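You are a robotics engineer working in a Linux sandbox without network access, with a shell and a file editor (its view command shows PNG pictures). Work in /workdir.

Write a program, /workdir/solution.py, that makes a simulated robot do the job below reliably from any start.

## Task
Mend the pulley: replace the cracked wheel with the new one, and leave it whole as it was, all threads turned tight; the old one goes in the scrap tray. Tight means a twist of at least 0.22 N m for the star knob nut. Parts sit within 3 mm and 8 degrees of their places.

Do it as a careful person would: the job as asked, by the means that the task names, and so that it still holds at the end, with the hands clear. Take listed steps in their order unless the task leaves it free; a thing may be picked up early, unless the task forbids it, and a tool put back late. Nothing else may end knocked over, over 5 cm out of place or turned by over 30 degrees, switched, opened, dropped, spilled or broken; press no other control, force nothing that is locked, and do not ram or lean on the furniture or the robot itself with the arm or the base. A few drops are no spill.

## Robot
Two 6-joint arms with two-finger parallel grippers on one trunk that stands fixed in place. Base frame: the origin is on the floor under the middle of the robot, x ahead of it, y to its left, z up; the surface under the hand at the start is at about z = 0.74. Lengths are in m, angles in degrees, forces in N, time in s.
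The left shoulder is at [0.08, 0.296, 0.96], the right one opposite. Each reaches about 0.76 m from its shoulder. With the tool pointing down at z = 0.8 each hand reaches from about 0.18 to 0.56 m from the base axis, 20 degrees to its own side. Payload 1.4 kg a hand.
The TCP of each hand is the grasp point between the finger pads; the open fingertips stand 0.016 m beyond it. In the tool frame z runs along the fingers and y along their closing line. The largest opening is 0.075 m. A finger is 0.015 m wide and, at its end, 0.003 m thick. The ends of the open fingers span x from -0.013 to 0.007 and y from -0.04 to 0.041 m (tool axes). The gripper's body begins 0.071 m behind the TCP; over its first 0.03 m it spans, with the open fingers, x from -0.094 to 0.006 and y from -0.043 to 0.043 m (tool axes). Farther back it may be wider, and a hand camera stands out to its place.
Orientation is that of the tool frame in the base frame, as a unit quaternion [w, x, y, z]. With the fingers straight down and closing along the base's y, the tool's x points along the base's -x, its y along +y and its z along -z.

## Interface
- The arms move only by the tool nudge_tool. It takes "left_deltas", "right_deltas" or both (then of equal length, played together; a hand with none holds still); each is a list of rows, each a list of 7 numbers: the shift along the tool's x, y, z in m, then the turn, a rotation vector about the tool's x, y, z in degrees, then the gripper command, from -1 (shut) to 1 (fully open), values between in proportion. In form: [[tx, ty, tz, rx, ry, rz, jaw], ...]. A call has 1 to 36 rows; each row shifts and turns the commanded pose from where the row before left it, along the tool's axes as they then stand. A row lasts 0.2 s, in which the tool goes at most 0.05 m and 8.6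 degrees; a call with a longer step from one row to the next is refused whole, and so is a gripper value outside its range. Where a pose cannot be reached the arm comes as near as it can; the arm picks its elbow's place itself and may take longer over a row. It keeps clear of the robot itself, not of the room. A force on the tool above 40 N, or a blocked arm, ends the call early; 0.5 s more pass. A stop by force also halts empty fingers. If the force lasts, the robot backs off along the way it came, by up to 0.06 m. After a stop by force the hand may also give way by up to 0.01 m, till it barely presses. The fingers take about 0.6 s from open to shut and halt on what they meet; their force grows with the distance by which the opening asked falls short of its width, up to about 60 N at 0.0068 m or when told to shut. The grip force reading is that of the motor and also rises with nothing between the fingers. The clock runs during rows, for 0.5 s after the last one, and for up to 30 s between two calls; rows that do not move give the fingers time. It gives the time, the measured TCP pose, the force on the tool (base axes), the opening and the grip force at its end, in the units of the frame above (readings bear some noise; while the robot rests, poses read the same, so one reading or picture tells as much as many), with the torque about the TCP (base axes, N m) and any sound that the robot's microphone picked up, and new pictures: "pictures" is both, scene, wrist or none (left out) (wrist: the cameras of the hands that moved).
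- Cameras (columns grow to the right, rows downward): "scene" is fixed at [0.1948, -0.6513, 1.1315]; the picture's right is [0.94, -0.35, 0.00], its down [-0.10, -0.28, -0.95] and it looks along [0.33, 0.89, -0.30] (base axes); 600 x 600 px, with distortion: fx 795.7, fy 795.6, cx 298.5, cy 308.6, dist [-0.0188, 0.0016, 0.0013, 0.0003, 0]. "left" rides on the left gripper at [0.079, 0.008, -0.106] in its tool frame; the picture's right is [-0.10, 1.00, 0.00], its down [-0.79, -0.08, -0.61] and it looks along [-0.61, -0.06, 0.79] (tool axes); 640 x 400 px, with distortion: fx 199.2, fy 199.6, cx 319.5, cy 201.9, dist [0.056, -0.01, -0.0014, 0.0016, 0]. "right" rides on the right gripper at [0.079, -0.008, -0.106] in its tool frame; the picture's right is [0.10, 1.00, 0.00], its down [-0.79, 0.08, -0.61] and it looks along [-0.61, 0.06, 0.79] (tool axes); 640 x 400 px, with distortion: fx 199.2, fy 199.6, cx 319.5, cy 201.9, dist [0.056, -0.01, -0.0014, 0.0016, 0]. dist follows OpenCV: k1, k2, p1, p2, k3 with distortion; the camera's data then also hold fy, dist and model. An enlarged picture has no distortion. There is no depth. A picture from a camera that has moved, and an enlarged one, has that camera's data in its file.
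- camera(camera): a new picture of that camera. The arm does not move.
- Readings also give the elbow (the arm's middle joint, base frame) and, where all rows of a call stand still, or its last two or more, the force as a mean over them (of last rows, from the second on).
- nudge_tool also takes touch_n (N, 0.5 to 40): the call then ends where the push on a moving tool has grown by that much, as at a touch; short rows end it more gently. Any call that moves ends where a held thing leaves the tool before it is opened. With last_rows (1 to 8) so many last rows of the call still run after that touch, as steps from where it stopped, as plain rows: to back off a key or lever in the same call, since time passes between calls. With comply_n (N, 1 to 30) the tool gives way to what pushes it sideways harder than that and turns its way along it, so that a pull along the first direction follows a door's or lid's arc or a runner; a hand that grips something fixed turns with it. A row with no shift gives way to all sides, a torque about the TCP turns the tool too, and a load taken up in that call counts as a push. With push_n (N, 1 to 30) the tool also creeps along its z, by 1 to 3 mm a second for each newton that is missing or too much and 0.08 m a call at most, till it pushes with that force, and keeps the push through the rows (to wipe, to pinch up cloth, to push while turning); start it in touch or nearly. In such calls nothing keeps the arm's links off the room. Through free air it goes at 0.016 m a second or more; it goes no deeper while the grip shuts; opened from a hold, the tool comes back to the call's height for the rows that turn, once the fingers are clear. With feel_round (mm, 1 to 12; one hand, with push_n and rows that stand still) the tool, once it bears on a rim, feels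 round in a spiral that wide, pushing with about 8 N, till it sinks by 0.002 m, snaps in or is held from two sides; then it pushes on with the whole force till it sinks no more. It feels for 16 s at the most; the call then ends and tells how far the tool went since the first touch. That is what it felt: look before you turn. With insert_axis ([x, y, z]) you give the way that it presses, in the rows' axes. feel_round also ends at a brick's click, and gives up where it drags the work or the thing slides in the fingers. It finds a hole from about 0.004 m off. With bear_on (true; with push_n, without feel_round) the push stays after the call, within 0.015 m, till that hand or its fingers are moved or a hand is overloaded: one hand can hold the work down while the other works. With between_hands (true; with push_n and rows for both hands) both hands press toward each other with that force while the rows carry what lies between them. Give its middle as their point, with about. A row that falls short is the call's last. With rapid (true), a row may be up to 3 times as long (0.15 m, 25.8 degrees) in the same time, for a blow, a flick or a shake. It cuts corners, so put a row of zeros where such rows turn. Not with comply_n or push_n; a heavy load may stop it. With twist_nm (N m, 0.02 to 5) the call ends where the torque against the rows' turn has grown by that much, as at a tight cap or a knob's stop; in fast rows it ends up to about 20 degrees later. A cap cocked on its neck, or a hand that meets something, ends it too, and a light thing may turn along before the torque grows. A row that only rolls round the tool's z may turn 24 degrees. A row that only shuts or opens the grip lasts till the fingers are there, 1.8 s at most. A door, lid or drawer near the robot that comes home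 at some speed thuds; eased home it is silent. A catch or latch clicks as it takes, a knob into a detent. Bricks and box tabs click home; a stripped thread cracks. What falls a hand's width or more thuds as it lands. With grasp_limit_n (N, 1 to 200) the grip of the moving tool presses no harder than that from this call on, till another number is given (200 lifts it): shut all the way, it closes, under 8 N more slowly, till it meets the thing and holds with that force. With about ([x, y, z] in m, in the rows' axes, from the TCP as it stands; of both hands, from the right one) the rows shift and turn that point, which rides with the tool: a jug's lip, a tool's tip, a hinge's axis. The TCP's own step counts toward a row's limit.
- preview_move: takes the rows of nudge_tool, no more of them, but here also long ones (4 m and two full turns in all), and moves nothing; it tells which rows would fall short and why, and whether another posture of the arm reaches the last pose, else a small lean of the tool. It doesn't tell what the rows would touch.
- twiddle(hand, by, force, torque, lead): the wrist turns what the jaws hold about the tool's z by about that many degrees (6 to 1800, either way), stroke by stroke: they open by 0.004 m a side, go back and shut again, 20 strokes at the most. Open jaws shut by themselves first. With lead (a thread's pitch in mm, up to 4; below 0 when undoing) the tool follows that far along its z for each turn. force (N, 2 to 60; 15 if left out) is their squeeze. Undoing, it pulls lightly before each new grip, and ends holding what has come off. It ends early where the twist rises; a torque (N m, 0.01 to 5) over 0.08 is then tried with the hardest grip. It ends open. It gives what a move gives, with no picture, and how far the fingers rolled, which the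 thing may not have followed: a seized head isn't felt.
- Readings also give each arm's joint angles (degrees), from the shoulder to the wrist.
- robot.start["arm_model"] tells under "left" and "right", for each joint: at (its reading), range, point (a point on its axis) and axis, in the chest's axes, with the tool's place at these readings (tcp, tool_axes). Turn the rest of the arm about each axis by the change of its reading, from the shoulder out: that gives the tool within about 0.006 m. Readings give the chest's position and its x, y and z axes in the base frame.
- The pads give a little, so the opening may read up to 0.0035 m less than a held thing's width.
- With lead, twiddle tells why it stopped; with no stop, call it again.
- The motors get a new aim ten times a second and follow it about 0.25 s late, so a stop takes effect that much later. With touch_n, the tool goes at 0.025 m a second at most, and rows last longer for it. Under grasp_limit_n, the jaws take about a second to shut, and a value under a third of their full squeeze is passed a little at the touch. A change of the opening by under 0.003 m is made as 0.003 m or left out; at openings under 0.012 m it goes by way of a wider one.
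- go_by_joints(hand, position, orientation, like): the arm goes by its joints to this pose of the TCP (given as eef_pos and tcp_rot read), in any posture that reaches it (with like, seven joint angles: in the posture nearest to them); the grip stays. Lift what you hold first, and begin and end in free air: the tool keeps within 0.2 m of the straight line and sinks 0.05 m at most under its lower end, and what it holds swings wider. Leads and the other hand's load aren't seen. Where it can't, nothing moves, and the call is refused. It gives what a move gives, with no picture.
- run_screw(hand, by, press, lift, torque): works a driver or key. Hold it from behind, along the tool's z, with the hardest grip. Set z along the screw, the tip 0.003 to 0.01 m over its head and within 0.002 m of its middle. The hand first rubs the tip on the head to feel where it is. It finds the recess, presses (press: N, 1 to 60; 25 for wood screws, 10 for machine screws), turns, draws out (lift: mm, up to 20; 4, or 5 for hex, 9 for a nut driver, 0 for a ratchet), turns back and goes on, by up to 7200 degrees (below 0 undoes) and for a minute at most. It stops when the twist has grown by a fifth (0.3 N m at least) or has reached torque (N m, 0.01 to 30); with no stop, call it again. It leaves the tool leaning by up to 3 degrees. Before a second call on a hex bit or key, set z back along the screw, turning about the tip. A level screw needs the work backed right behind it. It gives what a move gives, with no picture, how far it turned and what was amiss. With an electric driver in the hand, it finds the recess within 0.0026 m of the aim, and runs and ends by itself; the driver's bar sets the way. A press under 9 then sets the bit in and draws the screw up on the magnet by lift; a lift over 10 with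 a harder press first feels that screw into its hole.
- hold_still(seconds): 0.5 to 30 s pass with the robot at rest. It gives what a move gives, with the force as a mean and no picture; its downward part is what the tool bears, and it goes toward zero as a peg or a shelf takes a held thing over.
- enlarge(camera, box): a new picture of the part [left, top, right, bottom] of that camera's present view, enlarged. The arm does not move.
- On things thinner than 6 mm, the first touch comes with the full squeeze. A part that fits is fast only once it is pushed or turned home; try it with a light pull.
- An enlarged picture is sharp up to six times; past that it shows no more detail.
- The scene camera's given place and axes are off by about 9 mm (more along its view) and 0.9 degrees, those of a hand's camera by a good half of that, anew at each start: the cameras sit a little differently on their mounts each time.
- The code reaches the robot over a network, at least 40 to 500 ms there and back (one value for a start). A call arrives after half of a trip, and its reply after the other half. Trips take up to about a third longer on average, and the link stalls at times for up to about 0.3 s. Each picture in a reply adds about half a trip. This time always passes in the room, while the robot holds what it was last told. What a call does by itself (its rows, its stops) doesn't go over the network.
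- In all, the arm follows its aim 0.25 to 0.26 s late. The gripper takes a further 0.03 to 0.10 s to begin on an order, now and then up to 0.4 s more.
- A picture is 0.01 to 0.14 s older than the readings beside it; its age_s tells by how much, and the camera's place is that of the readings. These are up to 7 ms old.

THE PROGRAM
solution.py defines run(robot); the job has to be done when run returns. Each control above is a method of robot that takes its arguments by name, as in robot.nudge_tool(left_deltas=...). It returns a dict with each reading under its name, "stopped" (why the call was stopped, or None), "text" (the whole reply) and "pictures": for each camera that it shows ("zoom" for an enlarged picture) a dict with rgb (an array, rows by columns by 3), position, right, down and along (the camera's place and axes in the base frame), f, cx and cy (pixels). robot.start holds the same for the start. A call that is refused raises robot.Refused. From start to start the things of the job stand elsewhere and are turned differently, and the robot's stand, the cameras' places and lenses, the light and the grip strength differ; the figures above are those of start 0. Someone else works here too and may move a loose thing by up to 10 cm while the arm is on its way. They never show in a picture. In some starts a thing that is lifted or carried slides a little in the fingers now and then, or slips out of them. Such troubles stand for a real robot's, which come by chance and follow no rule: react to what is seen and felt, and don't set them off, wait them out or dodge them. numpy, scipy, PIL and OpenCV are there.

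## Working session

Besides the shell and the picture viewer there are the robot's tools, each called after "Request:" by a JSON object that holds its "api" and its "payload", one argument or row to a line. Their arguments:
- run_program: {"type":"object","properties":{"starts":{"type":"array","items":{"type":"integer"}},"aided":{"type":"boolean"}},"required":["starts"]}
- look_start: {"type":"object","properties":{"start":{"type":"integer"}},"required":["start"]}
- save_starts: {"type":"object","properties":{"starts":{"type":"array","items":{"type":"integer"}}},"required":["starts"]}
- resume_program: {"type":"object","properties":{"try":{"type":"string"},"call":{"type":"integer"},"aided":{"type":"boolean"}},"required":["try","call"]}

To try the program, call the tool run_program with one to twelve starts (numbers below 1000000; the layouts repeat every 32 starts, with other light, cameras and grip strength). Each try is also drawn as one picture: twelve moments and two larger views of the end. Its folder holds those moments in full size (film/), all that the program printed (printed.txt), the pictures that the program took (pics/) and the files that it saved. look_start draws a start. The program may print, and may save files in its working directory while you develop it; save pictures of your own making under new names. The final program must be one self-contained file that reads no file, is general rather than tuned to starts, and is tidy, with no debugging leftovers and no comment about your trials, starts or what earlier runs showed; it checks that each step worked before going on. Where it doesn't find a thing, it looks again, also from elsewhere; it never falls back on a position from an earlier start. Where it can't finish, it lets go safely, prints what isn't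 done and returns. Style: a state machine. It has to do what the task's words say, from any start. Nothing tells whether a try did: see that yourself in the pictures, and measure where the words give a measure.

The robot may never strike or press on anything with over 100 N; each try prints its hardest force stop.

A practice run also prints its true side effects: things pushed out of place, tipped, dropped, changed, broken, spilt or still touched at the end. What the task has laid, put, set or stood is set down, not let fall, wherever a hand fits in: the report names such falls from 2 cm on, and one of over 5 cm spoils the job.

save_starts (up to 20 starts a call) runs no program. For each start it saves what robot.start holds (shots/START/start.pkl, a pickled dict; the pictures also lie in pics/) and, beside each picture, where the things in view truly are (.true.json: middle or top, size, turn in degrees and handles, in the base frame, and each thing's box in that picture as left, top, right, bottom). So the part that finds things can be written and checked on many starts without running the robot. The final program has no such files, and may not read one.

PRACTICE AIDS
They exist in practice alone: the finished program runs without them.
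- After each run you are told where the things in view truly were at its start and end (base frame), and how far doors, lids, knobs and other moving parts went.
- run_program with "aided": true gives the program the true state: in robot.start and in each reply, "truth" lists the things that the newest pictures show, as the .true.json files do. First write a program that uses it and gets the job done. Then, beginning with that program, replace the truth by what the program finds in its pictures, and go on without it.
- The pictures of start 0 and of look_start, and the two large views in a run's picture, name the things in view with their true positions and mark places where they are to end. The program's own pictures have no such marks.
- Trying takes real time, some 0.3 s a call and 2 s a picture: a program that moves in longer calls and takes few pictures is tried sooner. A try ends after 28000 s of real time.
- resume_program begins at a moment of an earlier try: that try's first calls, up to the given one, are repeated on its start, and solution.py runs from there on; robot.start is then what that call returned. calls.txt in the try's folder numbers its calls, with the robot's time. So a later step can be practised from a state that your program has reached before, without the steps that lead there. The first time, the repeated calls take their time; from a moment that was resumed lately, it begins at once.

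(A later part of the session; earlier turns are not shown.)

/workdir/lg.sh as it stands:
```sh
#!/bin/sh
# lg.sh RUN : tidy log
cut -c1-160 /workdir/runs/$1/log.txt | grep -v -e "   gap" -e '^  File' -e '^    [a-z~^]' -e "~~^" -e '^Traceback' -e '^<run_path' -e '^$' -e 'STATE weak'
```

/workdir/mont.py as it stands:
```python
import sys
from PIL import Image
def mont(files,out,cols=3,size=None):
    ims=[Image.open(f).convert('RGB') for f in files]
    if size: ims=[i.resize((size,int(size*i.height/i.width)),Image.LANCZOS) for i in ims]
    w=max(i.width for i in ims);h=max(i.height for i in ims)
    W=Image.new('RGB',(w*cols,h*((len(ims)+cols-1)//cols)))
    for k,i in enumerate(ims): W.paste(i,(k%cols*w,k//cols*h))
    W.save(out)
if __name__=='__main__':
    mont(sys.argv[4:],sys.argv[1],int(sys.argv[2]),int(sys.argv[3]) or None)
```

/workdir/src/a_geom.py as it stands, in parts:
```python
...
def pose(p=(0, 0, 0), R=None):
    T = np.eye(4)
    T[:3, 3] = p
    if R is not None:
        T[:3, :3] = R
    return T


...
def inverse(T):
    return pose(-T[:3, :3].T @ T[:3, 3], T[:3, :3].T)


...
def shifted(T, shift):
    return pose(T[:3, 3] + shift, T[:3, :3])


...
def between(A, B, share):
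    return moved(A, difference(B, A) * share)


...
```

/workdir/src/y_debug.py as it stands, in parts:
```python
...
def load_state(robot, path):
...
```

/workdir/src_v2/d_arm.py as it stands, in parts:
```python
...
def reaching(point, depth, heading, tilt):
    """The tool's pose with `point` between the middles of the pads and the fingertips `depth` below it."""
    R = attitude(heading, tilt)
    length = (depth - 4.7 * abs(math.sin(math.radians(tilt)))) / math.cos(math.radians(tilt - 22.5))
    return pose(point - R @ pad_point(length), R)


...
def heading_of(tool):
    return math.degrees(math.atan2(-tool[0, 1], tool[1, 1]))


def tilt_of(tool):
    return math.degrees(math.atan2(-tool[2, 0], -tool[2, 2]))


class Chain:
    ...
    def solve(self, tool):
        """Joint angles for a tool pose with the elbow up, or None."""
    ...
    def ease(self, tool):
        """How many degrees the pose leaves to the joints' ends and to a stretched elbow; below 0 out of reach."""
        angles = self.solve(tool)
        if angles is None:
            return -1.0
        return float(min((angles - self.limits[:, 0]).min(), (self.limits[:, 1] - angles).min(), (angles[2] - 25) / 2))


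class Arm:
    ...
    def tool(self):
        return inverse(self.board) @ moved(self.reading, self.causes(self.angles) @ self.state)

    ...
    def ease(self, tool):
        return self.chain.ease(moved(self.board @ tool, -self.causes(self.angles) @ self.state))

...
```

Request:
{"api": "run_program", "payload": {
  "starts": [0,1,2,6,9,11,16,18,19,21,25,29],
  "aided": true
}}

```text
start 0: the program ran to its end; ended at 815 s after 347 calls; force stops 0; side effects: pb base was pushed out of place; pb wheel worn is still touched; picture: runs/026_start0/film.png
truly, at the start (base frame, m): small black wheel middle [0.505, 0.134, 0.768], turned -90.0 degrees; new wheel middle [0.485, 0.005, 0.759], turned -90.0 degrees; pulley block cover middle [0.505, 0.17, 0.793], turned -90.0 degrees; thick washer middle [0.505, 0.206, 0.798], turned -90.0 degrees; brass spacer middle [0.505, 0.134, 0.784], turned -90.0 degrees; thick washer middle [0.505, 0.134, 0.798], turned -90.0 degrees; star knob nut middle [0.505, 0.206, 0.81], turned -90.0 degrees; star knob nut middle [0.505, 0.134, 0.81], turned -90.0 degrees; cracked wheel middle [0.505, 0.206, 0.768], turned -90.0 degrees; scrap top [0.515, -0.12, 0.753], turned -90.0 degrees; pulley block base middle [0.505, 0.17, 0.778], turned -90.0 degrees; pulley project board middle [0.55, 0.17, 0.749], turned -90.0 degrees; scrap tray middle [0.515, -0.12, 0.761], turned -90.0 degrees
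truly, at the end (base frame, m): small black wheel middle [0.391, 0.082, 0.768], turned 8.0 degrees; new wheel middle [0.485, 0.005, 0.759], turned -90.0 degrees; pulley block cover middle [0.506, 0.391, 0.761], turned -90.0 degrees; brass spacer middle [0.351, 0.098, 0.746], turned -52.0 degrees; thick washer middle [0.419, 0.32, 0.751], turned -58.0 degrees; brass spacer middle [0.388, 0.082, 0.784], turned 38.0 degrees; thick washer middle [0.429, 0.37, 0.751], turned -61.0 degrees; star knob nut middle [0.434, 0.269, 0.759], turned -25.0 degrees; star knob nut middle [0.349, 0.189, 0.751], turned -95.0 degrees; cracked wheel middle [0.41, 0.157, 0.803], turned 147.0 degrees; scrap top [0.515, -0.12, 0.753], turned -90.0 degrees; pulley block base middle [0.377, 0.116, 0.776], turned -70.0 degrees; pulley project board middle [0.55, 0.17, 0.749], turned -90.0 degrees; scrap tray middle [0.515, -0.12, 0.761], turned -90.0 degrees; pulley block leaflet middle [0.839, 0.199, 0.873], turned -92.0 degrees
SCRAP: the cracked wheel slipped out of the fingers
RECOVER: something is in the way of the cracked wheel
RECOVER: the left hand could not rise
RECOVER: the left hand could not rise
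RECOVER: the left hand could not rise
EXC RuntimeError('same trouble again')

start 1: the program ran to its end; ended at 973 s after 422 calls; force stops 0; side effects: none; picture: runs/026_start1/film.png
truly, at the start (base frame, m): small black wheel middle [0.555, 0.134, 0.768], turned -90.0 degrees; new wheel middle [0.535, 0.005, 0.759], turned -90.0 degrees; pulley block cover middle [0.555, 0.17, 0.793], turned -90.0 degrees; thick washer middle [0.555, 0.206, 0.798], turned -90.0 degrees; thick washer middle [0.555, 0.134, 0.798], turned -90.0 degrees; star knob nut middle [0.555, 0.206, 0.81], turned -90.0 degrees; star knob nut middle [0.555, 0.134, 0.81], turned -90.0 degrees; cracked wheel middle [0.555, 0.206, 0.768], turned -90.0 degrees; scrap top [0.565, -0.12, 0.753], turned -90.0 degrees; scrap tray middle [0.565, -0.12, 0.761], turned -90.0 degrees; pulley block base middle [0.555, 0.17, 0.778], turned -90.0 degrees; pulley project board middle [0.6, 0.17, 0.749], turned -90.0 degrees
truly, at the end (base frame, m): small black wheel middle [0.555, 0.135, 0.768], turned -90.0 degrees; new wheel middle [0.535, 0.005, 0.759], turned -90.0 degrees; pulley block cover middle [0.554, 0.388, 0.761], turned -89.0 degrees; brass spacer middle [0.478, 0.441, 0.755], turned -61.0 degrees; thick washer middle [0.501, 0.303, 0.751], turned 61.0 degrees; brass spacer middle [0.556, 0.135, 0.784], turned -90.0 degrees; thick washer middle [0.479, 0.13, 0.751], turned 139.0 degrees; star knob nut middle [0.475, 0.381, 0.759], turned -95.0 degrees; star knob nut middle [0.473, 0.211, 0.759], turned -29.0 degrees; cracked wheel middle [0.555, 0.206, 0.768], turned -90.0 degrees; scrap top [0.565, -0.12, 0.753], turned -90.0 degrees; pulley block base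 middle [0.555, 0.171, 0.778], turned -90.0 degrees; pulley project board middle [0.6, 0.17, 0.749], turned -90.0 degrees; pulley block leaflet middle [0.875, 0.174, 0.873], turned -90.0 degrees; orange team t-shirt middle [0.889, 0.6, 0.775], its own corners (two of the hem, then the upper outer ends) [[0.808, 0.605, 0.742], [0.884, 0.623, 0.741], [0.905, 0.502, 0.741], [0.828, 0.673, 0.743]], the middle of its top edge [0.981, 0.547, 0.742], 17% lying open
STRIP: the washer 1 slipped out of the fingers
STRIP: the washer 2 slipped out of the fingers
RECOVER: the washer 2 slipped out of the fingers
SCRAP: there is no room for the cracked wheel
SCRAP: there is no room for the cracked wheel
SCRAP: there is no room for the cracked wheel
EXC RuntimeError('same trouble again')

start 2: the program ran to its end; ended at 1996 s after 997 calls; force stops 0; side effects: none; picture: runs/026_start2/film.png
truly, at the start (base frame, m): small black wheel middle [0.505, 0.084, 0.768], turned -90.0 degrees; new wheel middle [0.48, -0.062, 0.759], turned 132.0 degrees; pulley block cover middle [0.505, 0.12, 0.793], turned -90.0 degrees; thick washer middle [0.505, 0.156, 0.798], turned -90.0 degrees; thick washer middle [0.505, 0.084, 0.798], turned -90.0 degrees; star knob nut middle [0.505, 0.156, 0.81], turned -90.0 degrees; star knob nut middle [0.505, 0.084, 0.81], turned -90.0 degrees; cracked wheel middle [0.505, 0.156, 0.768], turned -90.0 degrees; scrap top [0.515, -0.17, 0.753], turned -90.0 degrees; pulley block base middle [0.505, 0.12, 0.778], turned -90.0 degrees; scrap tray middle [0.515, -0.17, 0.761], turned -90.0 degrees; pulley project board middle [0.55, 0.12, 0.749], turned -90.0 degrees
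truly, at the end (base frame, m): small black wheel middle [0.504, 0.084, 0.768], turned -91.0 degrees; new wheel middle [0.506, 0.156, 0.768], turned 133.0 degrees; pulley block cover middle [0.505, 0.119, 0.793], turned -91.0 degrees; thick washer middle [0.506, 0.156, 0.798], turned -93.0 degrees; thick washer middle [0.504, 0.083, 0.798], turned 131.0 degrees; star knob nut middle [0.506, 0.156, 0.81], turned -11.0 degrees; star knob nut middle [0.505, 0.084, 0.81], turned -19.0 degrees; cracked wheel middle [0.515, -0.17, 0.763], turned 153.0 degrees; scrap top [0.515, -0.17, 0.753], turned -90.0 degrees
SCRAP: the cracked wheel slipped out of the fingers
REBUILD: the new wheel is not where it should be
REBUILD: the cover slipped out of the fingers
RECOVER: the cover slipped out of the fingers
REBUILD: the cover slipped out of the fingers
The pulley is mended, its knobs are tight and the cracked wheel lies in the scrap tray.

start 6: the program ran to its end; ended at 659 s after 287 calls; force stops 0; side effects: none; picture: runs/026_start6/film.png
truly, at the start (base frame, m): small black wheel middle [0.505, 0.084, 0.768], turned -90.0 degrees; new wheel middle [0.491, -0.016, 0.759], turned 55.0 degrees; pulley block cover middle [0.505, 0.12, 0.793], turned -90.0 degrees; thick washer middle [0.505, 0.156, 0.798], turned -90.0 degrees; thick washer middle [0.505, 0.084, 0.798], turned -90.0 degrees; star knob nut middle [0.505, 0.156, 0.81], turned -90.0 degrees; star knob nut middle [0.505, 0.084, 0.81], turned -90.0 degrees; cracked wheel middle [0.505, 0.156, 0.768], turned -90.0 degrees; scrap top [0.515, -0.17, 0.753], turned -90.0 degrees; pulley block base middle [0.505, 0.12, 0.778], turned -90.0 degrees; pulley project board middle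 [0.55, 0.12, 0.749], turned -90.0 degrees; scrap tray middle [0.515, -0.17, 0.761], turned -90.0 degrees
truly, at the end (base frame, m): small black wheel middle [0.505, 0.085, 0.768], turned -90.0 degrees; new wheel middle [0.491, -0.016, 0.759], turned 55.0 degrees; pulley block cover middle [0.504, 0.341, 0.761], turned -89.0 degrees; brass spacer middle [0.428, 0.11, 0.755], turned -113.0 degrees; thick washer middle [0.431, 0.28, 0.751], turned -78.0 degrees; brass spacer middle [0.505, 0.085, 0.784], turned -90.0 degrees; thick washer middle [0.432, 0.33, 0.751], turned -62.0 degrees; star knob nut middle [0.434, 0.22, 0.759], turned -30.0 degrees; star knob nut middle [0.424, 0.161, 0.759], turned -38.0 degrees; cracked wheel middle [0.504, 0.157, 0.768], turned -90.0 degrees; scrap top [0.515, -0.17, 0.753], turned -90.0 degrees; scrap tray middle [0.515, -0.17, 0.761], turned -90.0 degrees; pulley block base middle [0.505, 0.121, 0.778], turned -90.0 degrees; pulley project board middle [0.55, 0.12, 0.749], turned -90.0 degrees; pulley block leaflet middle [0.826, 0.062, 0.873], turned -89.0 degrees
SCRAP: there is no room for the cracked wheel
SCRAP: there is no room for the cracked wheel
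SCRAP: there is no room for the cracked wheel
EXC RuntimeError('same trouble again')

start 9: the program ran to its end; ended at 627 s after 293 calls; force stops 0; side effects: none; picture: runs/026_start9/film.png
truly, at the start (base frame, m): small black wheel middle [0.505, 0.034, 0.768], turned -90.0 degrees; new wheel middle [0.485, -0.095, 0.759], turned -90.0 degrees; pulley block cover middle [0.505, 0.07, 0.793], turned -90.0 degrees; thick washer middle [0.505, 0.106, 0.798], turned -90.0 degrees; thick washer middle [0.505, 0.034, 0.798], turned -90.0 degrees; star knob nut middle [0.505, 0.106, 0.81], turned -90.0 degrees; star knob nut middle [0.505, 0.034, 0.81], turned -90.0 degrees; cracked wheel middle [0.505, 0.106, 0.768], turned -90.0 degrees; scrap top [0.515, -0.22, 0.753], turned -90.0 degrees; pulley block base middle [0.505, 0.07, 0.778], turned -90.0 degrees; scrap tray middle [0.515, -0.22, 0.761], turned -90.0 degrees; pulley project board middle [0.55, 0.07, 0.749], turned -90.0 degrees
truly, at the end (base frame, m): small black wheel middle [0.506, 0.034, 0.768], turned -89.0 degrees; new wheel middle [0.485, -0.095, 0.759], turned -90.0 degrees; pulley block cover middle [0.505, 0.291, 0.761], turned -89.0 degrees; brass spacer middle [0.427, 0.05, 0.755], turned -101.0 degrees; thick washer middle [0.431, 0.23, 0.751], turned -75.0 degrees; brass spacer middle [0.506, 0.034, 0.784], turned -89.0 degrees; thick washer middle [0.44, 0.28, 0.751], turned -63.0 degrees; star knob nut middle [0.435, 0.172, 0.759], turned -36.0 degrees; star knob nut middle [0.424, 0.11, 0.759], turned -32.0 degrees; cracked wheel middle [0.505, 0.107, 0.768], turned -90.0 degrees; scrap top [0.515, -0.22, 0.753], turned -90.0 degrees; pulley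 block base middle [0.505, 0.07, 0.778], turned -90.0 degrees; pulley project board middle [0.55, 0.07, 0.749], turned -90.0 degrees; pulley block leaflet middle [0.842, 0.098, 0.873], turned -89.0 degrees; orange team t-shirt middle [0.839, 0.5, 0.775], its own corners (two of the hem, then the upper outer ends) [[0.758, 0.504, 0.742], [0.834, 0.523, 0.741], [0.856, 0.402, 0.741], [0.778, 0.573, 0.743]], the middle of its top edge [0.931, 0.447, 0.742], 17% lying open
SCRAP: there is no room for the cracked wheel
SCRAP: there is no room for the cracked wheel
SCRAP: there is no room for the cracked wheel
EXC RuntimeError('same trouble again')

start 11: the program ran to its end; ended at 670 s after 299 calls; force stops 0; side effects: none; picture: runs/026_start11/film.png
truly, at the start (base frame, m): small black wheel middle [0.555, 0.184, 0.768], turned -90.0 degrees; new wheel middle [0.535, 0.055, 0.759], turned -90.0 degrees; pulley block cover middle [0.555, 0.22, 0.793], turned -90.0 degrees; thick washer middle [0.555, 0.256, 0.798], turned -90.0 degrees; thick washer middle [0.555, 0.184, 0.798], turned -90.0 degrees; star knob nut middle [0.555, 0.256, 0.81], turned -90.0 degrees; star knob nut middle [0.555, 0.184, 0.81], turned -90.0 degrees; cracked wheel middle [0.555, 0.256, 0.768], turned -90.0 degrees; scrap top [0.565, -0.07, 0.753], turned -90.0 degrees; pulley block base middle [0.555, 0.22, 0.778], turned -90.0 degrees; scrap tray middle [0.565, -0.07, 0.761], turned -90.0 degrees; pulley project board middle [0.6, 0.22, 0.749], turned -90.0 degrees
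truly, at the end (base frame, m): small black wheel middle [0.555, 0.184, 0.768], turned -89.0 degrees; new wheel middle [0.535, 0.055, 0.759], turned -90.0 degrees; pulley block cover middle [0.556, 0.22, 0.793], turned -90.0 degrees; thick washer middle [0.479, 0.38, 0.751], turned -58.0 degrees; thick washer middle [0.501, 0.331, 0.751], turned -68.0 degrees; star knob nut middle [0.484, 0.441, 0.759], turned -103.0 degrees; star knob nut middle [0.473, 0.26, 0.759], turned -22.0 degrees; cracked wheel middle [0.555, 0.256, 0.768], turned -89.0 degrees; scrap top [0.565, -0.07, 0.753], turned -90.0 degrees; pulley block base middle [0.555, 0.22, 0.778], turned -90.0 degrees; pulley project board middle [0.6, 0.22, 0.749], turned -90.0 degrees
STRIP: the knob 1 is not where it should be
STRIP: the cover cannot be reached
STRIP: the cover cannot be reached
STRIP: the cover cannot be reached
EXC RuntimeError('same trouble again')

start 16: the program ran to its end; ended at 749 s after 303 calls; force stops 0; side effects: none; picture: runs/026_start16/film.png
truly, at the start (base frame, m): small black wheel middle [0.555, 0.184, 0.768], turned -90.0 degrees; new wheel middle [0.535, 0.055, 0.759], turned -90.0 degrees; pulley block cover middle [0.555, 0.22, 0.793], turned -90.0 degrees; thick washer middle [0.555, 0.256, 0.798], turned -90.0 degrees; thick washer middle [0.555, 0.184, 0.798], turned -90.0 degrees; star knob nut middle [0.555, 0.256, 0.81], turned -90.0 degrees; star knob nut middle [0.555, 0.184, 0.81], turned -90.0 degrees; cracked wheel middle [0.555, 0.256, 0.768], turned -90.0 degrees; scrap top [0.565, -0.07, 0.753], turned -90.0 degrees; pulley block base middle [0.555, 0.22, 0.778], turned -90.0 degrees; scrap tray middle [0.565,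 -0.07, 0.761], turned -90.0 degrees; pulley project board middle [0.6, 0.22, 0.749], turned -90.0 degrees
truly, at the end (base frame, m): small black wheel middle [0.555, 0.185, 0.768], turned -89.0 degrees; new wheel middle [0.535, 0.055, 0.759], turned -90.0 degrees; pulley block cover middle [0.554, 0.22, 0.793], turned -89.0 degrees; thick washer middle [0.536, 0.283, 0.798], turned -72.0 degrees; thick washer middle [0.555, 0.184, 0.798], turned -89.0 degrees; star knob nut middle [0.483, 0.321, 0.759], turned -29.0 degrees; star knob nut middle [0.475, 0.243, 0.759], turned -128.0 degrees; cracked wheel middle [0.554, 0.256, 0.768], turned -89.0 degrees; scrap top [0.565, -0.07, 0.753], turned -90.0 degrees; scrap tray middle [0.565, -0.07, 0.761], turned -90.0 degrees; pulley block base middle [0.555, 0.22, 0.778], turned -89.0 degrees; pulley project board middle [0.6, 0.22, 0.749], turned -90.0 degrees; pulley block leaflet middle [0.883, 0.179, 0.873], turned -88.0 degrees
KNOBS_OFF: the knob 2 slipped out of the fingers
STRIP: the washer 1 slipped out of the fingers
RECOVER: the washer 1 is nowhere to be seen
RECOVER: the washer 1 is nowhere to be seen
EXC RuntimeError('same trouble again')

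start 18: the program ran to its end; ended at 1547 s after 833 calls; force stops 0; side effects: none; picture: runs/026_start18/film.png
truly, at the start (base frame, m): small black wheel middle [0.505, 0.084, 0.768], turned -90.0 degrees; new wheel middle [0.485, -0.045, 0.759], turned -90.0 degrees; pulley block cover middle [0.505, 0.12, 0.793], turned -90.0 degrees; thick washer middle [0.505, 0.156, 0.798], turned -90.0 degrees; thick washer middle [0.505, 0.084, 0.798], turned -90.0 degrees; star knob nut middle [0.505, 0.156, 0.81], turned -90.0 degrees; star knob nut middle [0.505, 0.084, 0.81], turned -90.0 degrees; cracked wheel middle [0.505, 0.156, 0.768], turned -90.0 degrees; scrap top [0.515, -0.17, 0.753], turned -90.0 degrees; pulley block base middle [0.505, 0.12, 0.778], turned -90.0 degrees; pulley project board middle [0.55, 0.12, 0.749], turned -90.0 degrees; scrap tray middle [0.515, -0.17, 0.761], turned -90.0 degrees
truly, at the end (base frame, m): small black wheel middle [0.504, 0.083, 0.768], turned -88.0 degrees; new wheel middle [0.505, 0.155, 0.768], turned -88.0 degrees; pulley block cover middle [0.505, 0.119, 0.793], turned -91.0 degrees; thick washer middle [0.506, 0.155, 0.798], turned -93.0 degrees; thick washer middle [0.505, 0.084, 0.798], turned -101.0 degrees; star knob nut middle [0.506, 0.155, 0.81], turned 3.0 degrees; star knob nut middle [0.505, 0.083, 0.81], turned -4.0 degrees; cracked wheel middle [0.517, -0.17, 0.763], turned -70.0 degrees; scrap top [0.515, -0.17, 0.753], turned -90.0 degrees
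The pulley is mended, its knobs are tight and the cracked wheel lies in the scrap tray.

start 19: the program ran to its end; ended at 1348 s after 637 calls; force stops 0; side effects: none; picture: runs/026_start19/film.png
truly, at the start (base frame, m): small black wheel middle [0.505, 0.084, 0.768], turned -90.0 degrees; new wheel middle [0.49, 0.0, 0.759], turned 105.0 degrees; pulley block cover middle [0.505, 0.12, 0.793], turned -90.0 degrees; thick washer middle [0.505, 0.156, 0.798], turned -90.0 degrees; thick washer middle [0.505, 0.084, 0.798], turned -90.0 degrees; star knob nut middle [0.505, 0.156, 0.81], turned -90.0 degrees; star knob nut middle [0.505, 0.084, 0.81], turned -90.0 degrees; cracked wheel middle [0.505, 0.156, 0.768], turned -90.0 degrees; scrap top [0.526, -0.123, 0.753], turned -107.0 degrees; pulley block base middle [0.505, 0.12, 0.778], turned -90.0 degrees; scrap tray middle [0.526, -0.123, 0.761], turned -107.0 degrees; pulley project board middle [0.55, 0.12, 0.749], turned -90.0 degrees
truly, at the end (base frame, m): small black wheel middle [0.505, 0.084, 0.768], turned -89.0 degrees; new wheel middle [0.505, 0.157, 0.768], turned 55.0 degrees; pulley block cover middle [0.504, 0.12, 0.793], turned -90.0 degrees; thick washer middle [0.561, 0.138, 0.751], turned -64.0 degrees; thick washer middle [0.43, 0.34, 0.751], turned -60.0 degrees; star knob nut middle [0.422, 0.237, 0.759], turned -132.0 degrees; star knob nut middle [0.424, 0.161, 0.759], turned 84.0 degrees; cracked wheel middle [0.526, -0.124, 0.763], turned -97.0 degrees; scrap top [0.526, -0.123, 0.753], turned -107.0 degrees; pulley project board middle [0.55, 0.12, 0.749], turned -90.0 degrees; pulley block base middle [0.505, 0.12, 0.778], turned -90.0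 degrees; scrap tray middle [0.526, -0.123, 0.761], turned -107.0 degrees; pulley block leaflet middle [0.837, 0.102, 0.873], turned -88.0 degrees
STRIP: the washer 1 slipped out of the fingers
RECOVER: the knob 1 slipped out of the fingers
REBUILD: the washer 1 is not where it should be
RECOVER: the washer 1 is not where it should be
RECOVER: the washer 1 is not where it should be
EXC RuntimeError('same trouble again')

start 21: the program ran to its end; ended at 668 s after 301 calls; force stops 0; side effects: none; picture: runs/026_start21/film.png
truly, at the start (base frame, m): small black wheel middle [0.555, 0.134, 0.768], turned -90.0 degrees; new wheel middle [0.537, 0.041, 0.759], turned -26.0 degrees; pulley block cover middle [0.555, 0.17, 0.793], turned -90.0 degrees; thick washer middle [0.555, 0.206, 0.798], turned -90.0 degrees; thick washer middle [0.555, 0.134, 0.798], turned -90.0 degrees; star knob nut middle [0.555, 0.206, 0.81], turned -90.0 degrees; star knob nut middle [0.555, 0.134, 0.81], turned -90.0 degrees; cracked wheel middle [0.555, 0.206, 0.768], turned -90.0 degrees; scrap top [0.565, -0.12, 0.753], turned -90.0 degrees; pulley block base middle [0.555, 0.17, 0.778], turned -90.0 degrees; scrap tray middle [0.565, -0.12, 0.761], turned -90.0 degrees; pulley project board middle [0.6, 0.17, 0.749], turned -90.0 degrees
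truly, at the end (base frame, m): small black wheel middle [0.555, 0.134, 0.768], turned -90.0 degrees; new wheel middle [0.537, 0.041, 0.759], turned -26.0 degrees; pulley block cover middle [0.554, 0.389, 0.761], turned -90.0 degrees; brass spacer middle [0.468, 0.16, 0.755], turned -82.0 degrees; thick washer middle [0.48, 0.331, 0.751], turned -67.0 degrees; brass spacer middle [0.555, 0.134, 0.784], turned -90.0 degrees; thick washer middle [0.49, 0.381, 0.751], turned -61.0 degrees; star knob nut middle [0.484, 0.271, 0.759], turned -142.0 degrees; star knob nut middle [0.474, 0.21, 0.759], turned -29.0 degrees; cracked wheel middle [0.555, 0.206, 0.768], turned -90.0 degrees; scrap top [0.565, -0.12, 0.753], turned -90.0 degrees; pulley block base middle [0.555, 0.17, 0.778], turned -90.0 degrees; pulley project board middle [0.6, 0.17, 0.749], turned -90.0 degrees; scrap tray middle [0.565, -0.12, 0.761], turned -90.0 degrees
SCRAP: there is no room for the cracked wheel
SCRAP: there is no room for the cracked wheel
SCRAP: there is no room for the cracked wheel
EXC RuntimeError('same trouble again')

start 25: the program ran to its end; ended at 87 s after 61 calls; force stops 0; side effects: none; picture: runs/026_start25/film.png
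truly, at the start (base frame, m): small black wheel middle [0.505, 0.184, 0.768], turned -90.0 degrees; new wheel middle [0.493, 0.084, 0.759], turned 85.0 degrees; pulley block cover middle [0.505, 0.22, 0.793], turned -90.0 degrees; brass spacer middle [0.505, 0.256, 0.784], turned -90.0 degrees; thick washer middle [0.505, 0.256, 0.798], turned -90.0 degrees; brass spacer middle [0.505, 0.184, 0.784], turned -90.0 degrees; thick washer middle [0.505, 0.184, 0.798], turned -90.0 degrees; star knob nut middle [0.505, 0.256, 0.81], turned -90.0 degrees; star knob nut middle [0.505, 0.184, 0.81], turned -90.0 degrees; cracked wheel middle [0.505, 0.256, 0.768], turned -90.0 degrees; scrap top [0.515, -0.07, 0.753], turned -90.0 degrees; pulley block base middle [0.505, 0.22, 0.778], turned -90.0 degrees; pulley project board middle [0.55, 0.22, 0.749], turned -90.0 degrees; scrap tray middle [0.515, -0.07, 0.761], turned -90.0 degrees
truly, at the end (base frame, m): small black wheel middle [0.505, 0.184, 0.768], turned -90.0 degrees; new wheel middle [0.493, 0.084, 0.759], turned 85.0 degrees; pulley block cover middle [0.505, 0.22, 0.793], turned -90.0 degrees; brass spacer middle [0.505, 0.256, 0.784], turned -90.0 degrees; thick washer middle [0.505, 0.256, 0.798], turned -90.0 degrees; brass spacer middle [0.505, 0.184, 0.784], turned -90.0 degrees; thick washer middle [0.505, 0.184, 0.798], turned -90.0 degrees; star knob nut middle [0.505, 0.256, 0.81], turned -90.0 degrees; star knob nut middle [0.505, 0.184, 0.81], turned -90.0 degrees; cracked wheel middle [0.505, 0.256, 0.768], turned -90.0 degrees; scrap top [0.515, -0.07, 0.753], turned -90.0 degrees; scrap tray middle [0.515, -0.07, 0.761], turned -90.0 degrees; pulley block base middle [0.505, 0.22, 0.778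], turned -90.0 degrees
SURVEY: the right hand does not see the block
SURVEY: the right hand does not see the block
SURVEY: the right hand does not see the block
EXC RuntimeError('same trouble again')

start 29: the program ran to its end; ended at 1586 s after 842 calls; force stops 0; side effects: none; picture: runs/026_start29/film.png
truly, at the start (base frame, m): small black wheel middle [0.505, 0.134, 0.768], turned -90.0 degrees; new wheel middle [0.485, 0.051, 0.759], turned 111.0 degrees; pulley block cover middle [0.505, 0.17, 0.793], turned -90.0 degrees; thick washer middle [0.505, 0.206, 0.798], turned -90.0 degrees; thick washer middle [0.505, 0.134, 0.798], turned -90.0 degrees; star knob nut middle [0.505, 0.206, 0.81], turned -90.0 degrees; star knob nut middle [0.505, 0.134, 0.81], turned -90.0 degrees; cracked wheel middle [0.505, 0.206, 0.768], turned -90.0 degrees; scrap top [0.515, -0.12, 0.753], turned -90.0 degrees; scrap tray middle [0.515, -0.12, 0.761], turned -90.0 degrees; pulley block base middle [0.505, 0.17, 0.778], turned -90.0 degrees; pulley project board middle [0.55, 0.17, 0.749], turned -90.0 degrees
truly, at the end (base frame, m): small black wheel middle [0.505, 0.134, 0.768], turned -93.0 degrees; new wheel middle [0.505, 0.206, 0.768], turned 131.0 degrees; pulley block cover middle [0.504, 0.17, 0.793], turned -91.0 degrees; thick washer middle [0.505, 0.205, 0.798], turned -84.0 degrees; thick washer middle [0.504, 0.134, 0.798], turned -96.0 degrees; star knob nut middle [0.505, 0.206, 0.81], turned 13.0 degrees; star knob nut middle [0.505, 0.134, 0.81], turned -1.0 degrees; cracked wheel middle [0.516, -0.121, 0.763], turned -106.0 degrees; scrap top [0.515, -0.12, 0.753], turned -90.0 degrees
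The pulley is mended, its knobs are tight and the cracked wheel lies in the scrap tray.
```

```bash
cd /workdir
ls -la --time-style=full-iso runs/026_start{2,18,29}/log.txt | awk '{print $7,$9}'; for s in 25 0 1 11; do echo == $s; ./lg.sh 026_start$s | grep -e "first fit" -e calibrate -e "^met" -e "^way" | head -14 | cut -c1-70 | tr '\n' ';'; done; echo; ./lg.sh 026_start0 | grep -A42 "DROP cracked" | grep -v STATE | cut -c1-140
```

```text
22:35:37.885121576 runs/026_start18/log.txt
22:40:20.775552654 runs/026_start2/log.txt
22:35:32.223679606 runs/026_start29/log.txt
== 25
calibrate 0.92 [-0.2  -6.92 -1.03 -0.17  0.02 -0.33];calibrate 0.94 [-0.04  0.04  0.13 -0.01  0.06 -0.09];calibrate 0.87 [ 0.04  0.04 -0.37 -0.06 -0.02  0.06];calibrate 0.92 [-0.04 -0.04  0.36  0.02 -0.   -0.04];calibrate 0.92 [ 0.02 -0.01 -0.14 -0.03 -0.    0.02];calibrate 0.94 [-0.02  0.02  0.08  0.04  0.04 -0.06];calibrate 0.89 [ 0.04  0.05 -0.24 -0.03 -0.02  0.07];calibrate 0.92 [-0.03 -0.04 -0.   -0.01 -0.01 -0.03];calibrate 0.92 [ 0.01 -0.    0.01 -0.02 -0.    0.01];calibrate 0.93 [-0.02 -0.03  0.3   0.04  0.01 -0.03];calibrate 0.87 [ 0.05  0.06 -0.29 -0.    0.    0.05];calibrate 0.91 [-0.04 -0.06  0.05 -0.04  0.   -0.02];== 0
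calibrate 0.89 [-4.48 -6.32 -6.94 -0.1  -0.19  0.48];   first fit 0.39 547 [525.17 134.81] 0.0;   first fit 0.25 561 [525.17 134.81] -30.0;calibrate 0.91 [ 0.04 -0.1   0.12  0.02 -0.01 -0.01];calibrate 0.93 [ 0.05  0.1  -0.08 -0.12 -0.15  0.1 ];   first fit 0.74 696 [514.48 184.89] 0.0;met right [514.48 184.89 749.  ];calibrate 0.93 [ 2.76 -3.81 -4.2  -0.07 -0.07 -0.16];   first fit 0.80 737 [506.69 161.66] 0.0;met left [506.69 161.66 749.  ];way 0 0.6518518518518519;way 180 0.33941605839416056;== 1
calibrate 0.87 [ 4.49 -3.23 -1.33 -0.57  0.09 -0.33];   first fit 0.66 622 [563.67 175.71] 0.0;met right [563.67 175.71 749.  ];calibrate 0.88 [ 0.08 -0.14  9.74 -0.23 -0.39 -0.46];   first fit 0.80 781 [566.29 164.1 ] 0.0;met left [566.29 164.1  749.  ];way 0 0.6907894736842105;way 180 0.3732876712328767;== 11
calibrate 0.93 [ 1.33 -4.26  8.84 -0.6  -0.16  0.04];   first fit 0.41 553 [566.55 196.61] 0.0;   first fit 0.26 546 [566.55 196.61] -30.0;calibrate 0.95 [ 0.02  0.04  0.09 -0.2  -0.03  0.  ];calibrate 0.94 [-0.   -0.01  0.06 -0.07 -0.02  0.01];   first fit 0.69 715 [562.98 246.88] 0.0;met right [562.98 246.88 749.  ];calibrate 0.95 [-2.61 -0.74  6.86 -0.23 -0.09 -0.17];   first fit 0.79 797 [536.18 218.09] 0.0;met left [536.18 218.09 749.  ];way 0 0.6709677419354839;way 180 0.40878378378378377;
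   DROP cracked wheel row 3 of 8
!!TROUBLE SCRAP the cracked wheel slipped out of the fingers
== RECOVER
   (look 0.63 647)
   on stud? 0.27 536 [-1.94 35.19  8.18] TRUE [-20.  42.  16.] t0
   (look 0.67 878)
      candidate cracked wheel 2 0.49 0.35 520 [-21.96  42.4   28.37] [-0.37  0.05  0.93]
      candidate cracked wheel 3 0.46 0.34 478 [-22.14  41.89  28.42] [-0.35  0.13  0.93]
      candidate cracked wheel 4 0.43 0.30 520 [-22.14  41.99  30.15] [-0.49  0.16  0.86]
      candidate cracked wheel 3 0.29 0.26 644 [-108.42  -65.35   28.27] [-1.    0.01 -0.07]
      candidate cracked wheel 10 0.35 0.26 620 [-127.68  -79.32   18.3 ] [1.   0.   0.07]
      candidate cracked wheel 6 0.25 0.21 644 [-110.64  -83.48   28.75] [-1.   -0.07 -0.03]
      candidate cracked wheel 17 0.33 0.27 513 [-127.55   -2.76   17.31] [1.   0.   0.07]
      candidate cracked wheel 3 0.31 0.25 632 [-108.87   -4.53   28.43] [-1.   -0.02 -0.05]
      candidate cracked wheel 1 0.32 0.25 638 [-109.24  -23.58   28.2 ] [-1.    0.   -0.08]
      candidate cracked wheel 2 0.55 0.38 554 [-20.37  41.72  25.8 ] [-0.   -0.01  1.  ]
      candidate cracked wheel 3 0.53 0.37 554 [-20.28  41.91  25.45] [ 0.   -0.02  1.  ]
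      candidate cracked wheel 1 0.40 0.33 538 [-17.68  47.43  15.41] [ 0.02 -0.07  1.  ]
      candidate cracked wheel 2 0.26 0.17 376 [-106.99   85.03   29.44] [-1.    0.01  0.05]
      candidate cracked wheel 3 0.28 0.17 380 [-107.19   79.42   29.57] [-1.    0.    0.06]
      candidate cracked wheel 1 0.27 0.16 372 [-107.15   84.64   28.59] [ 1.   -0.01 -0.05]
      candidate cracked wheel 1 0.30 0.22 420 [-24.46 -39.69  14.82] [-0.01  0.    1.  ]
      candidate cracked wheel 15 0.24 0.20 618 [-34.91 -35.96  35.59] [-1.   -0.05 -0.  ]
      candidate cracked wheel 9 0.24 0.19 620 [-33.31 -34.31  29.21] [-1.    0.03  0.01]
   (look 0.68 814)
      candidate cracked wheel 3 0.64 0.45 558 [-20.63  41.75  26.15] [-0.01  0.02  1.  ]
      candidate cracked wheel 2 0.63 0.45 556 [-20.66  41.73  26.16] [-0.01  0.02  1.  ]
      candidate cracked wheel 1 0.37 0.32 554 [-17.37  41.16  14.54] [ 0.02 -0.04  1.  ]
      candidate cracked wheel 3 0.28 0.14 600 [-108.26  -24.64   28.7 ] [-1.    0.04 -0.02]
      candidate cracked wheel 1 0.26 0.14 517 [-108.25  -23.16   28.86] [-1.    0.04 -0.01]
      candidate cracked wheel 5 0.21 0.11 396 [-93.78  -7.31  41.1 ] [ 0.8  -0.6   0.02]
      candidate cracked wheel 13 0.33 0.20 630 [-21.05  66.5   30.42] [ 0.4  -0.82  0.42]
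      candidate cracked wheel 1 0.26 0.20 634 [-18.17  81.84  28.76] [-0.32 -0.95 -0.03]
      candidate cracked wheel 6 0.24 0.18 614 [-27.16  74.53  35.64] [-0.48  0.88  0.01]
   (look 0.63 566)
      candidate cracked wheel 1 0.65 0.46 1110 [-20.7   41.83  26.53] [0. 0. 1.]
      candidate cracked wheel 3 0.65 0.46 1114 [-20.7   41.82  26.49] [0. 0. 1.]
```

```bash
cd /workdir && ls runs/026_start25/pics/*right.png | head -10 | tr '\n' ' '; python3 mont.py /tmp/m.png 3 430 $(ls runs/026_start25/pics/*right.png | sed -n '3p;5p;7p;9p') runs/026_start25/pics/000_left.png $(ls runs/026_start0/pics/*right.png | sed -n '3p'); ./lg.sh 026_start0 | grep -A70 "found cracked" | grep -v -e STATE -e candidate | cut -c1-130 | head -40
```

```text
runs/026_start25/pics/000_right.png runs/026_start25/pics/004_right.png runs/026_start25/pics/006_right.png runs/026_start25/pics/010_right.png runs/026_start25/pics/012_right.png runs/026_start25/pics/016_right.png runs/026_start25/pics/018_right.png runs/026_start25/pics/022_right.png runs/026_start25/pics/024_right.png runs/026_start25/pics/028_right.png    found cracked wheel 0.65 [-20.7   41.83  26.53] [0. 0. 1.] TRUE [-20.  42.  16.] t0
   sight cracked wheel 0.76 282 [-20.99  41.76  16.53] lean 0.1 TRUE [-20.  42.  16.] t0
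   sight cover 0.69 298 [  0.91 221.     9.98] lean 0.1 TRUE [  1.  221.    9.6] t0
   sight spacer 1 0.90 99 [-88.38  -9.36  -0.01] lean 0.0 TRUE [-88. -10.   0.] t0
   sight washer 1 0.64 97 [-86.07 150.09  -0.01] lean 0.0 TRUE [-86. 150.   0.] t0
   sight washer 2 0.74 73 [-76.18 199.17  -0.  ] lean 0.0 TRUE [-75. 200.   0.] t0
   sight knob 1 0.79 126 [-70.83  99.69  -0.  ] lean 0.0 TRUE [-71.   99.   -0.5] t0
   sight knob 2 0.76 118 [-80.4   39.96  -0.01] lean 0.0 TRUE [-81.   40.   -0.5] t0
lay out cracked wheel cost 0.10 lean 0 -> 0 [-70. 310.   0.]
pick cracked wheel left merit 10.0 heading 60 tilt -28
   sight cracked wheel 0.71 215 [-20.48  41.64  16.54] lean 0.0 TRUE [-20.  42.  16.] t0
   sight spacer 1 0.87 98 [-88.36  -9.88  -0.  ] lean 0.0 TRUE [-88. -10.   0.] t0
   sight knob 2 0.76 123 [-80.71  39.79  -0.  ] lean 0.0 TRUE [-81.   40.   -0.5] t0
   sight cracked wheel 0.74 426 [-20.47  41.53  16.43] lean 0.1 TRUE [-20.  42.  16.] t0
   at [0.02 0.87 0.53 0.1  0.21 0.16] F [0.  0.1 0.7]
   gripped 0.75 [-0.44 -0.45 -0.08 -1.47  1.19 -0.  ]
   load 0.76 218 [-91.99  -5.56  11.27] change [-0.12  0.08 -0.02  1.21 -0.42  0.01] TRUE [-92.  -6.  10.] t2
   sight washer 2 0.85 84 [-75.46 200.23  -0.  ] lean 0.0 TRUE [-76. 200.   0.] t0
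   down [-90.76  -6.29   8.46] F [ 3.1 -0.1  1.5] strain [  3.03 428.77  26.81]
   down [-92.19 -10.55   7.38] F [ 2.  -0.3  3.1] strain [  1.98 431.57  19.71]
   down [-92.21 -11.79   6.09] F [ 1.1 -0.5  5.8] strain [ -0.62 427.57  12.91]
!!TROUBLE RECOVER something is in the way of the cracked wheel
== RECOVER
!!TROUBLE RECOVER the left hand could not rise
== RECOVER
!!TROUBLE RECOVER the left hand could not rise
== RECOVER
!!TROUBLE RECOVER the left hand could not rise
During handling of the above exception, another exception occurred:
         ~^^^^^^^
                                                                                                                                  
RuntimeError: same trouble again
```

View /tmp/m.png

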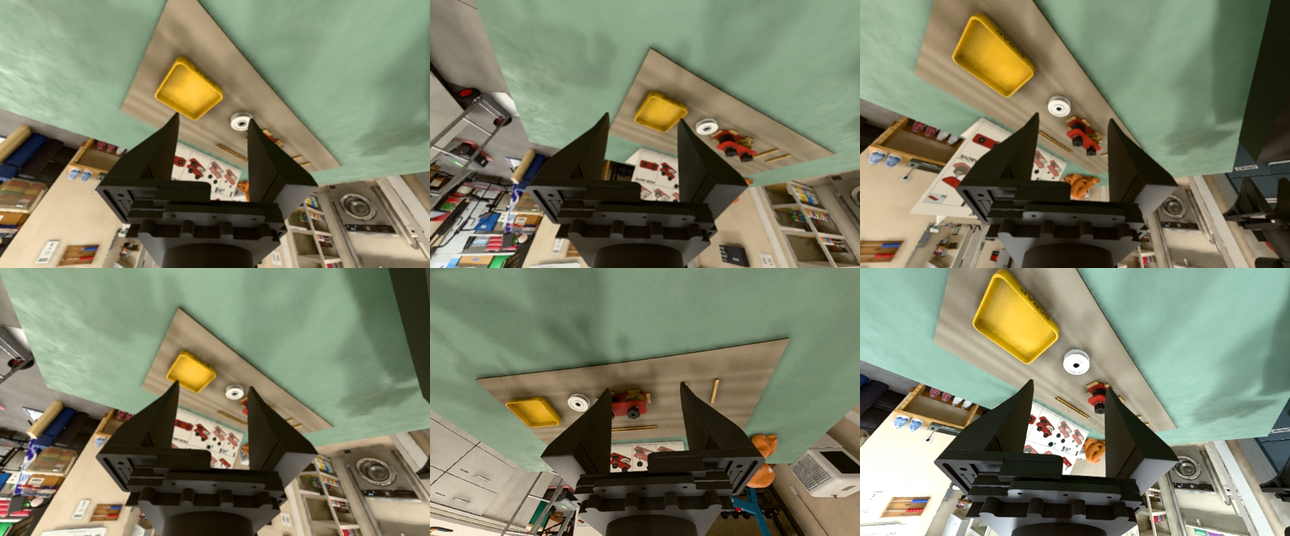

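```bash
cd /workdir && ls runs/026_start0/*.pkl | grep st0 | tr '\n' ' '; ls runs/026_start0/pics/*left.png | tail -4;  python3 mont.py /tmp/m.png 2 640 $(ls runs/026_start0/pics/*left.png | tail -3) $(ls runs/026_start0/film/* | sed -n 12p); tail -16 runs/026_start0/calls.txt | tr '\n' ';'; cat > t31.py <<'E'
exec(open('/workdir/off.py').read())
f=sorted(glob.glob('/workdir/runs/026_start0/st*trouble.pkl'))[1]
b=load_state(None,f);a=b.left
print(a.angles,a.chain.limits.T,heading_of(a.tool),tilt_of(a.tool),a.tool[:3,3])
aim=inverse(a.board)@a.aim;print(heading_of(aim),tilt_of(aim),aim[:3,3])
s=reaching(np.array([-20,42,26.]),7,60,-28);g=pose((-70,310,40),aim[:3,:3])
for k in np.linspace(0,1,7):
    T=shifted(between(s,g,k),(0,0,45));print(np.round(a.ease(T),1),a.chain.solve(a.board@T))
E
python3 t31.py
```

```text
runs/026_start0/st001_SURVEY.pkl runs/026_start0/st002_KNOBS_OFF.pkl runs/026_start0/st003_STRIP.pkl runs/026_start0/st004_SCRAP.pkl runs/026_start0/st005_trouble.pkl runs/026_start0/st007_RECOVER.pkl runs/026_start0/st008_trouble.pkl runs/026_start0/st010_RECOVER.pkl runs/026_start0/st011_trouble.pkl runs/026_start0/st013_RECOVER.pkl runs/026_start0/st014_trouble.pkl runs/026_start0/st016_RECOVER.pkl runs/026_start0/st017_trouble.pkl runs/026_start0/pics/383_left.png
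runs/026_start0/pics/386_left.png
runs/026_start0/pics/391_left.png
runs/026_start0/pics/392_left.png
332 779.9 s nudge_tool;333 782.6 s nudge_tool;334 782.9 s camera;335 783.3 s enlarge;336 785.7 s nudge_tool;337 787.3 s nudge_tool;338 787.7 s enlarge;339 789.8 s nudge_tool;340 791.3 s nudge_tool;341 794.0 s nudge_tool;342 795.2 s nudge_tool;343 802.9 s nudge_tool;344 807.5 s nudge_tool;345 809.5 s nudge_tool;346 811.5 s nudge_tool;347 814.8 s nudge_tool;[ 30.1  61.1  67.   69.8  99.9 -31.5] [[-148.  -88.    2.  -88.    2. -118.]
 [ 173.  118.  175.   88.  178.  118.]] -65.72450186508296 -20.852846218781874 [-91.84 -11.09  26.55]
178.30881724481736 -21.20640385914425 [-98.71 423.41  36.51]
14.4 [-0.66 63.91 50.95 80.3  66.17 56.14]
28.4 [-7.9  50.56 75.49 63.67 64.82 69.84]
32.2 [-14.74  40.84  92.23  50.63  64.69  84.15]
17.2 [-20.86  32.97 104.99  39.42  65.96  99.12]
1.4 [-25.87  26.71 114.65  29.77  68.84 114.81]
-1.0 None
-1.0 None
```

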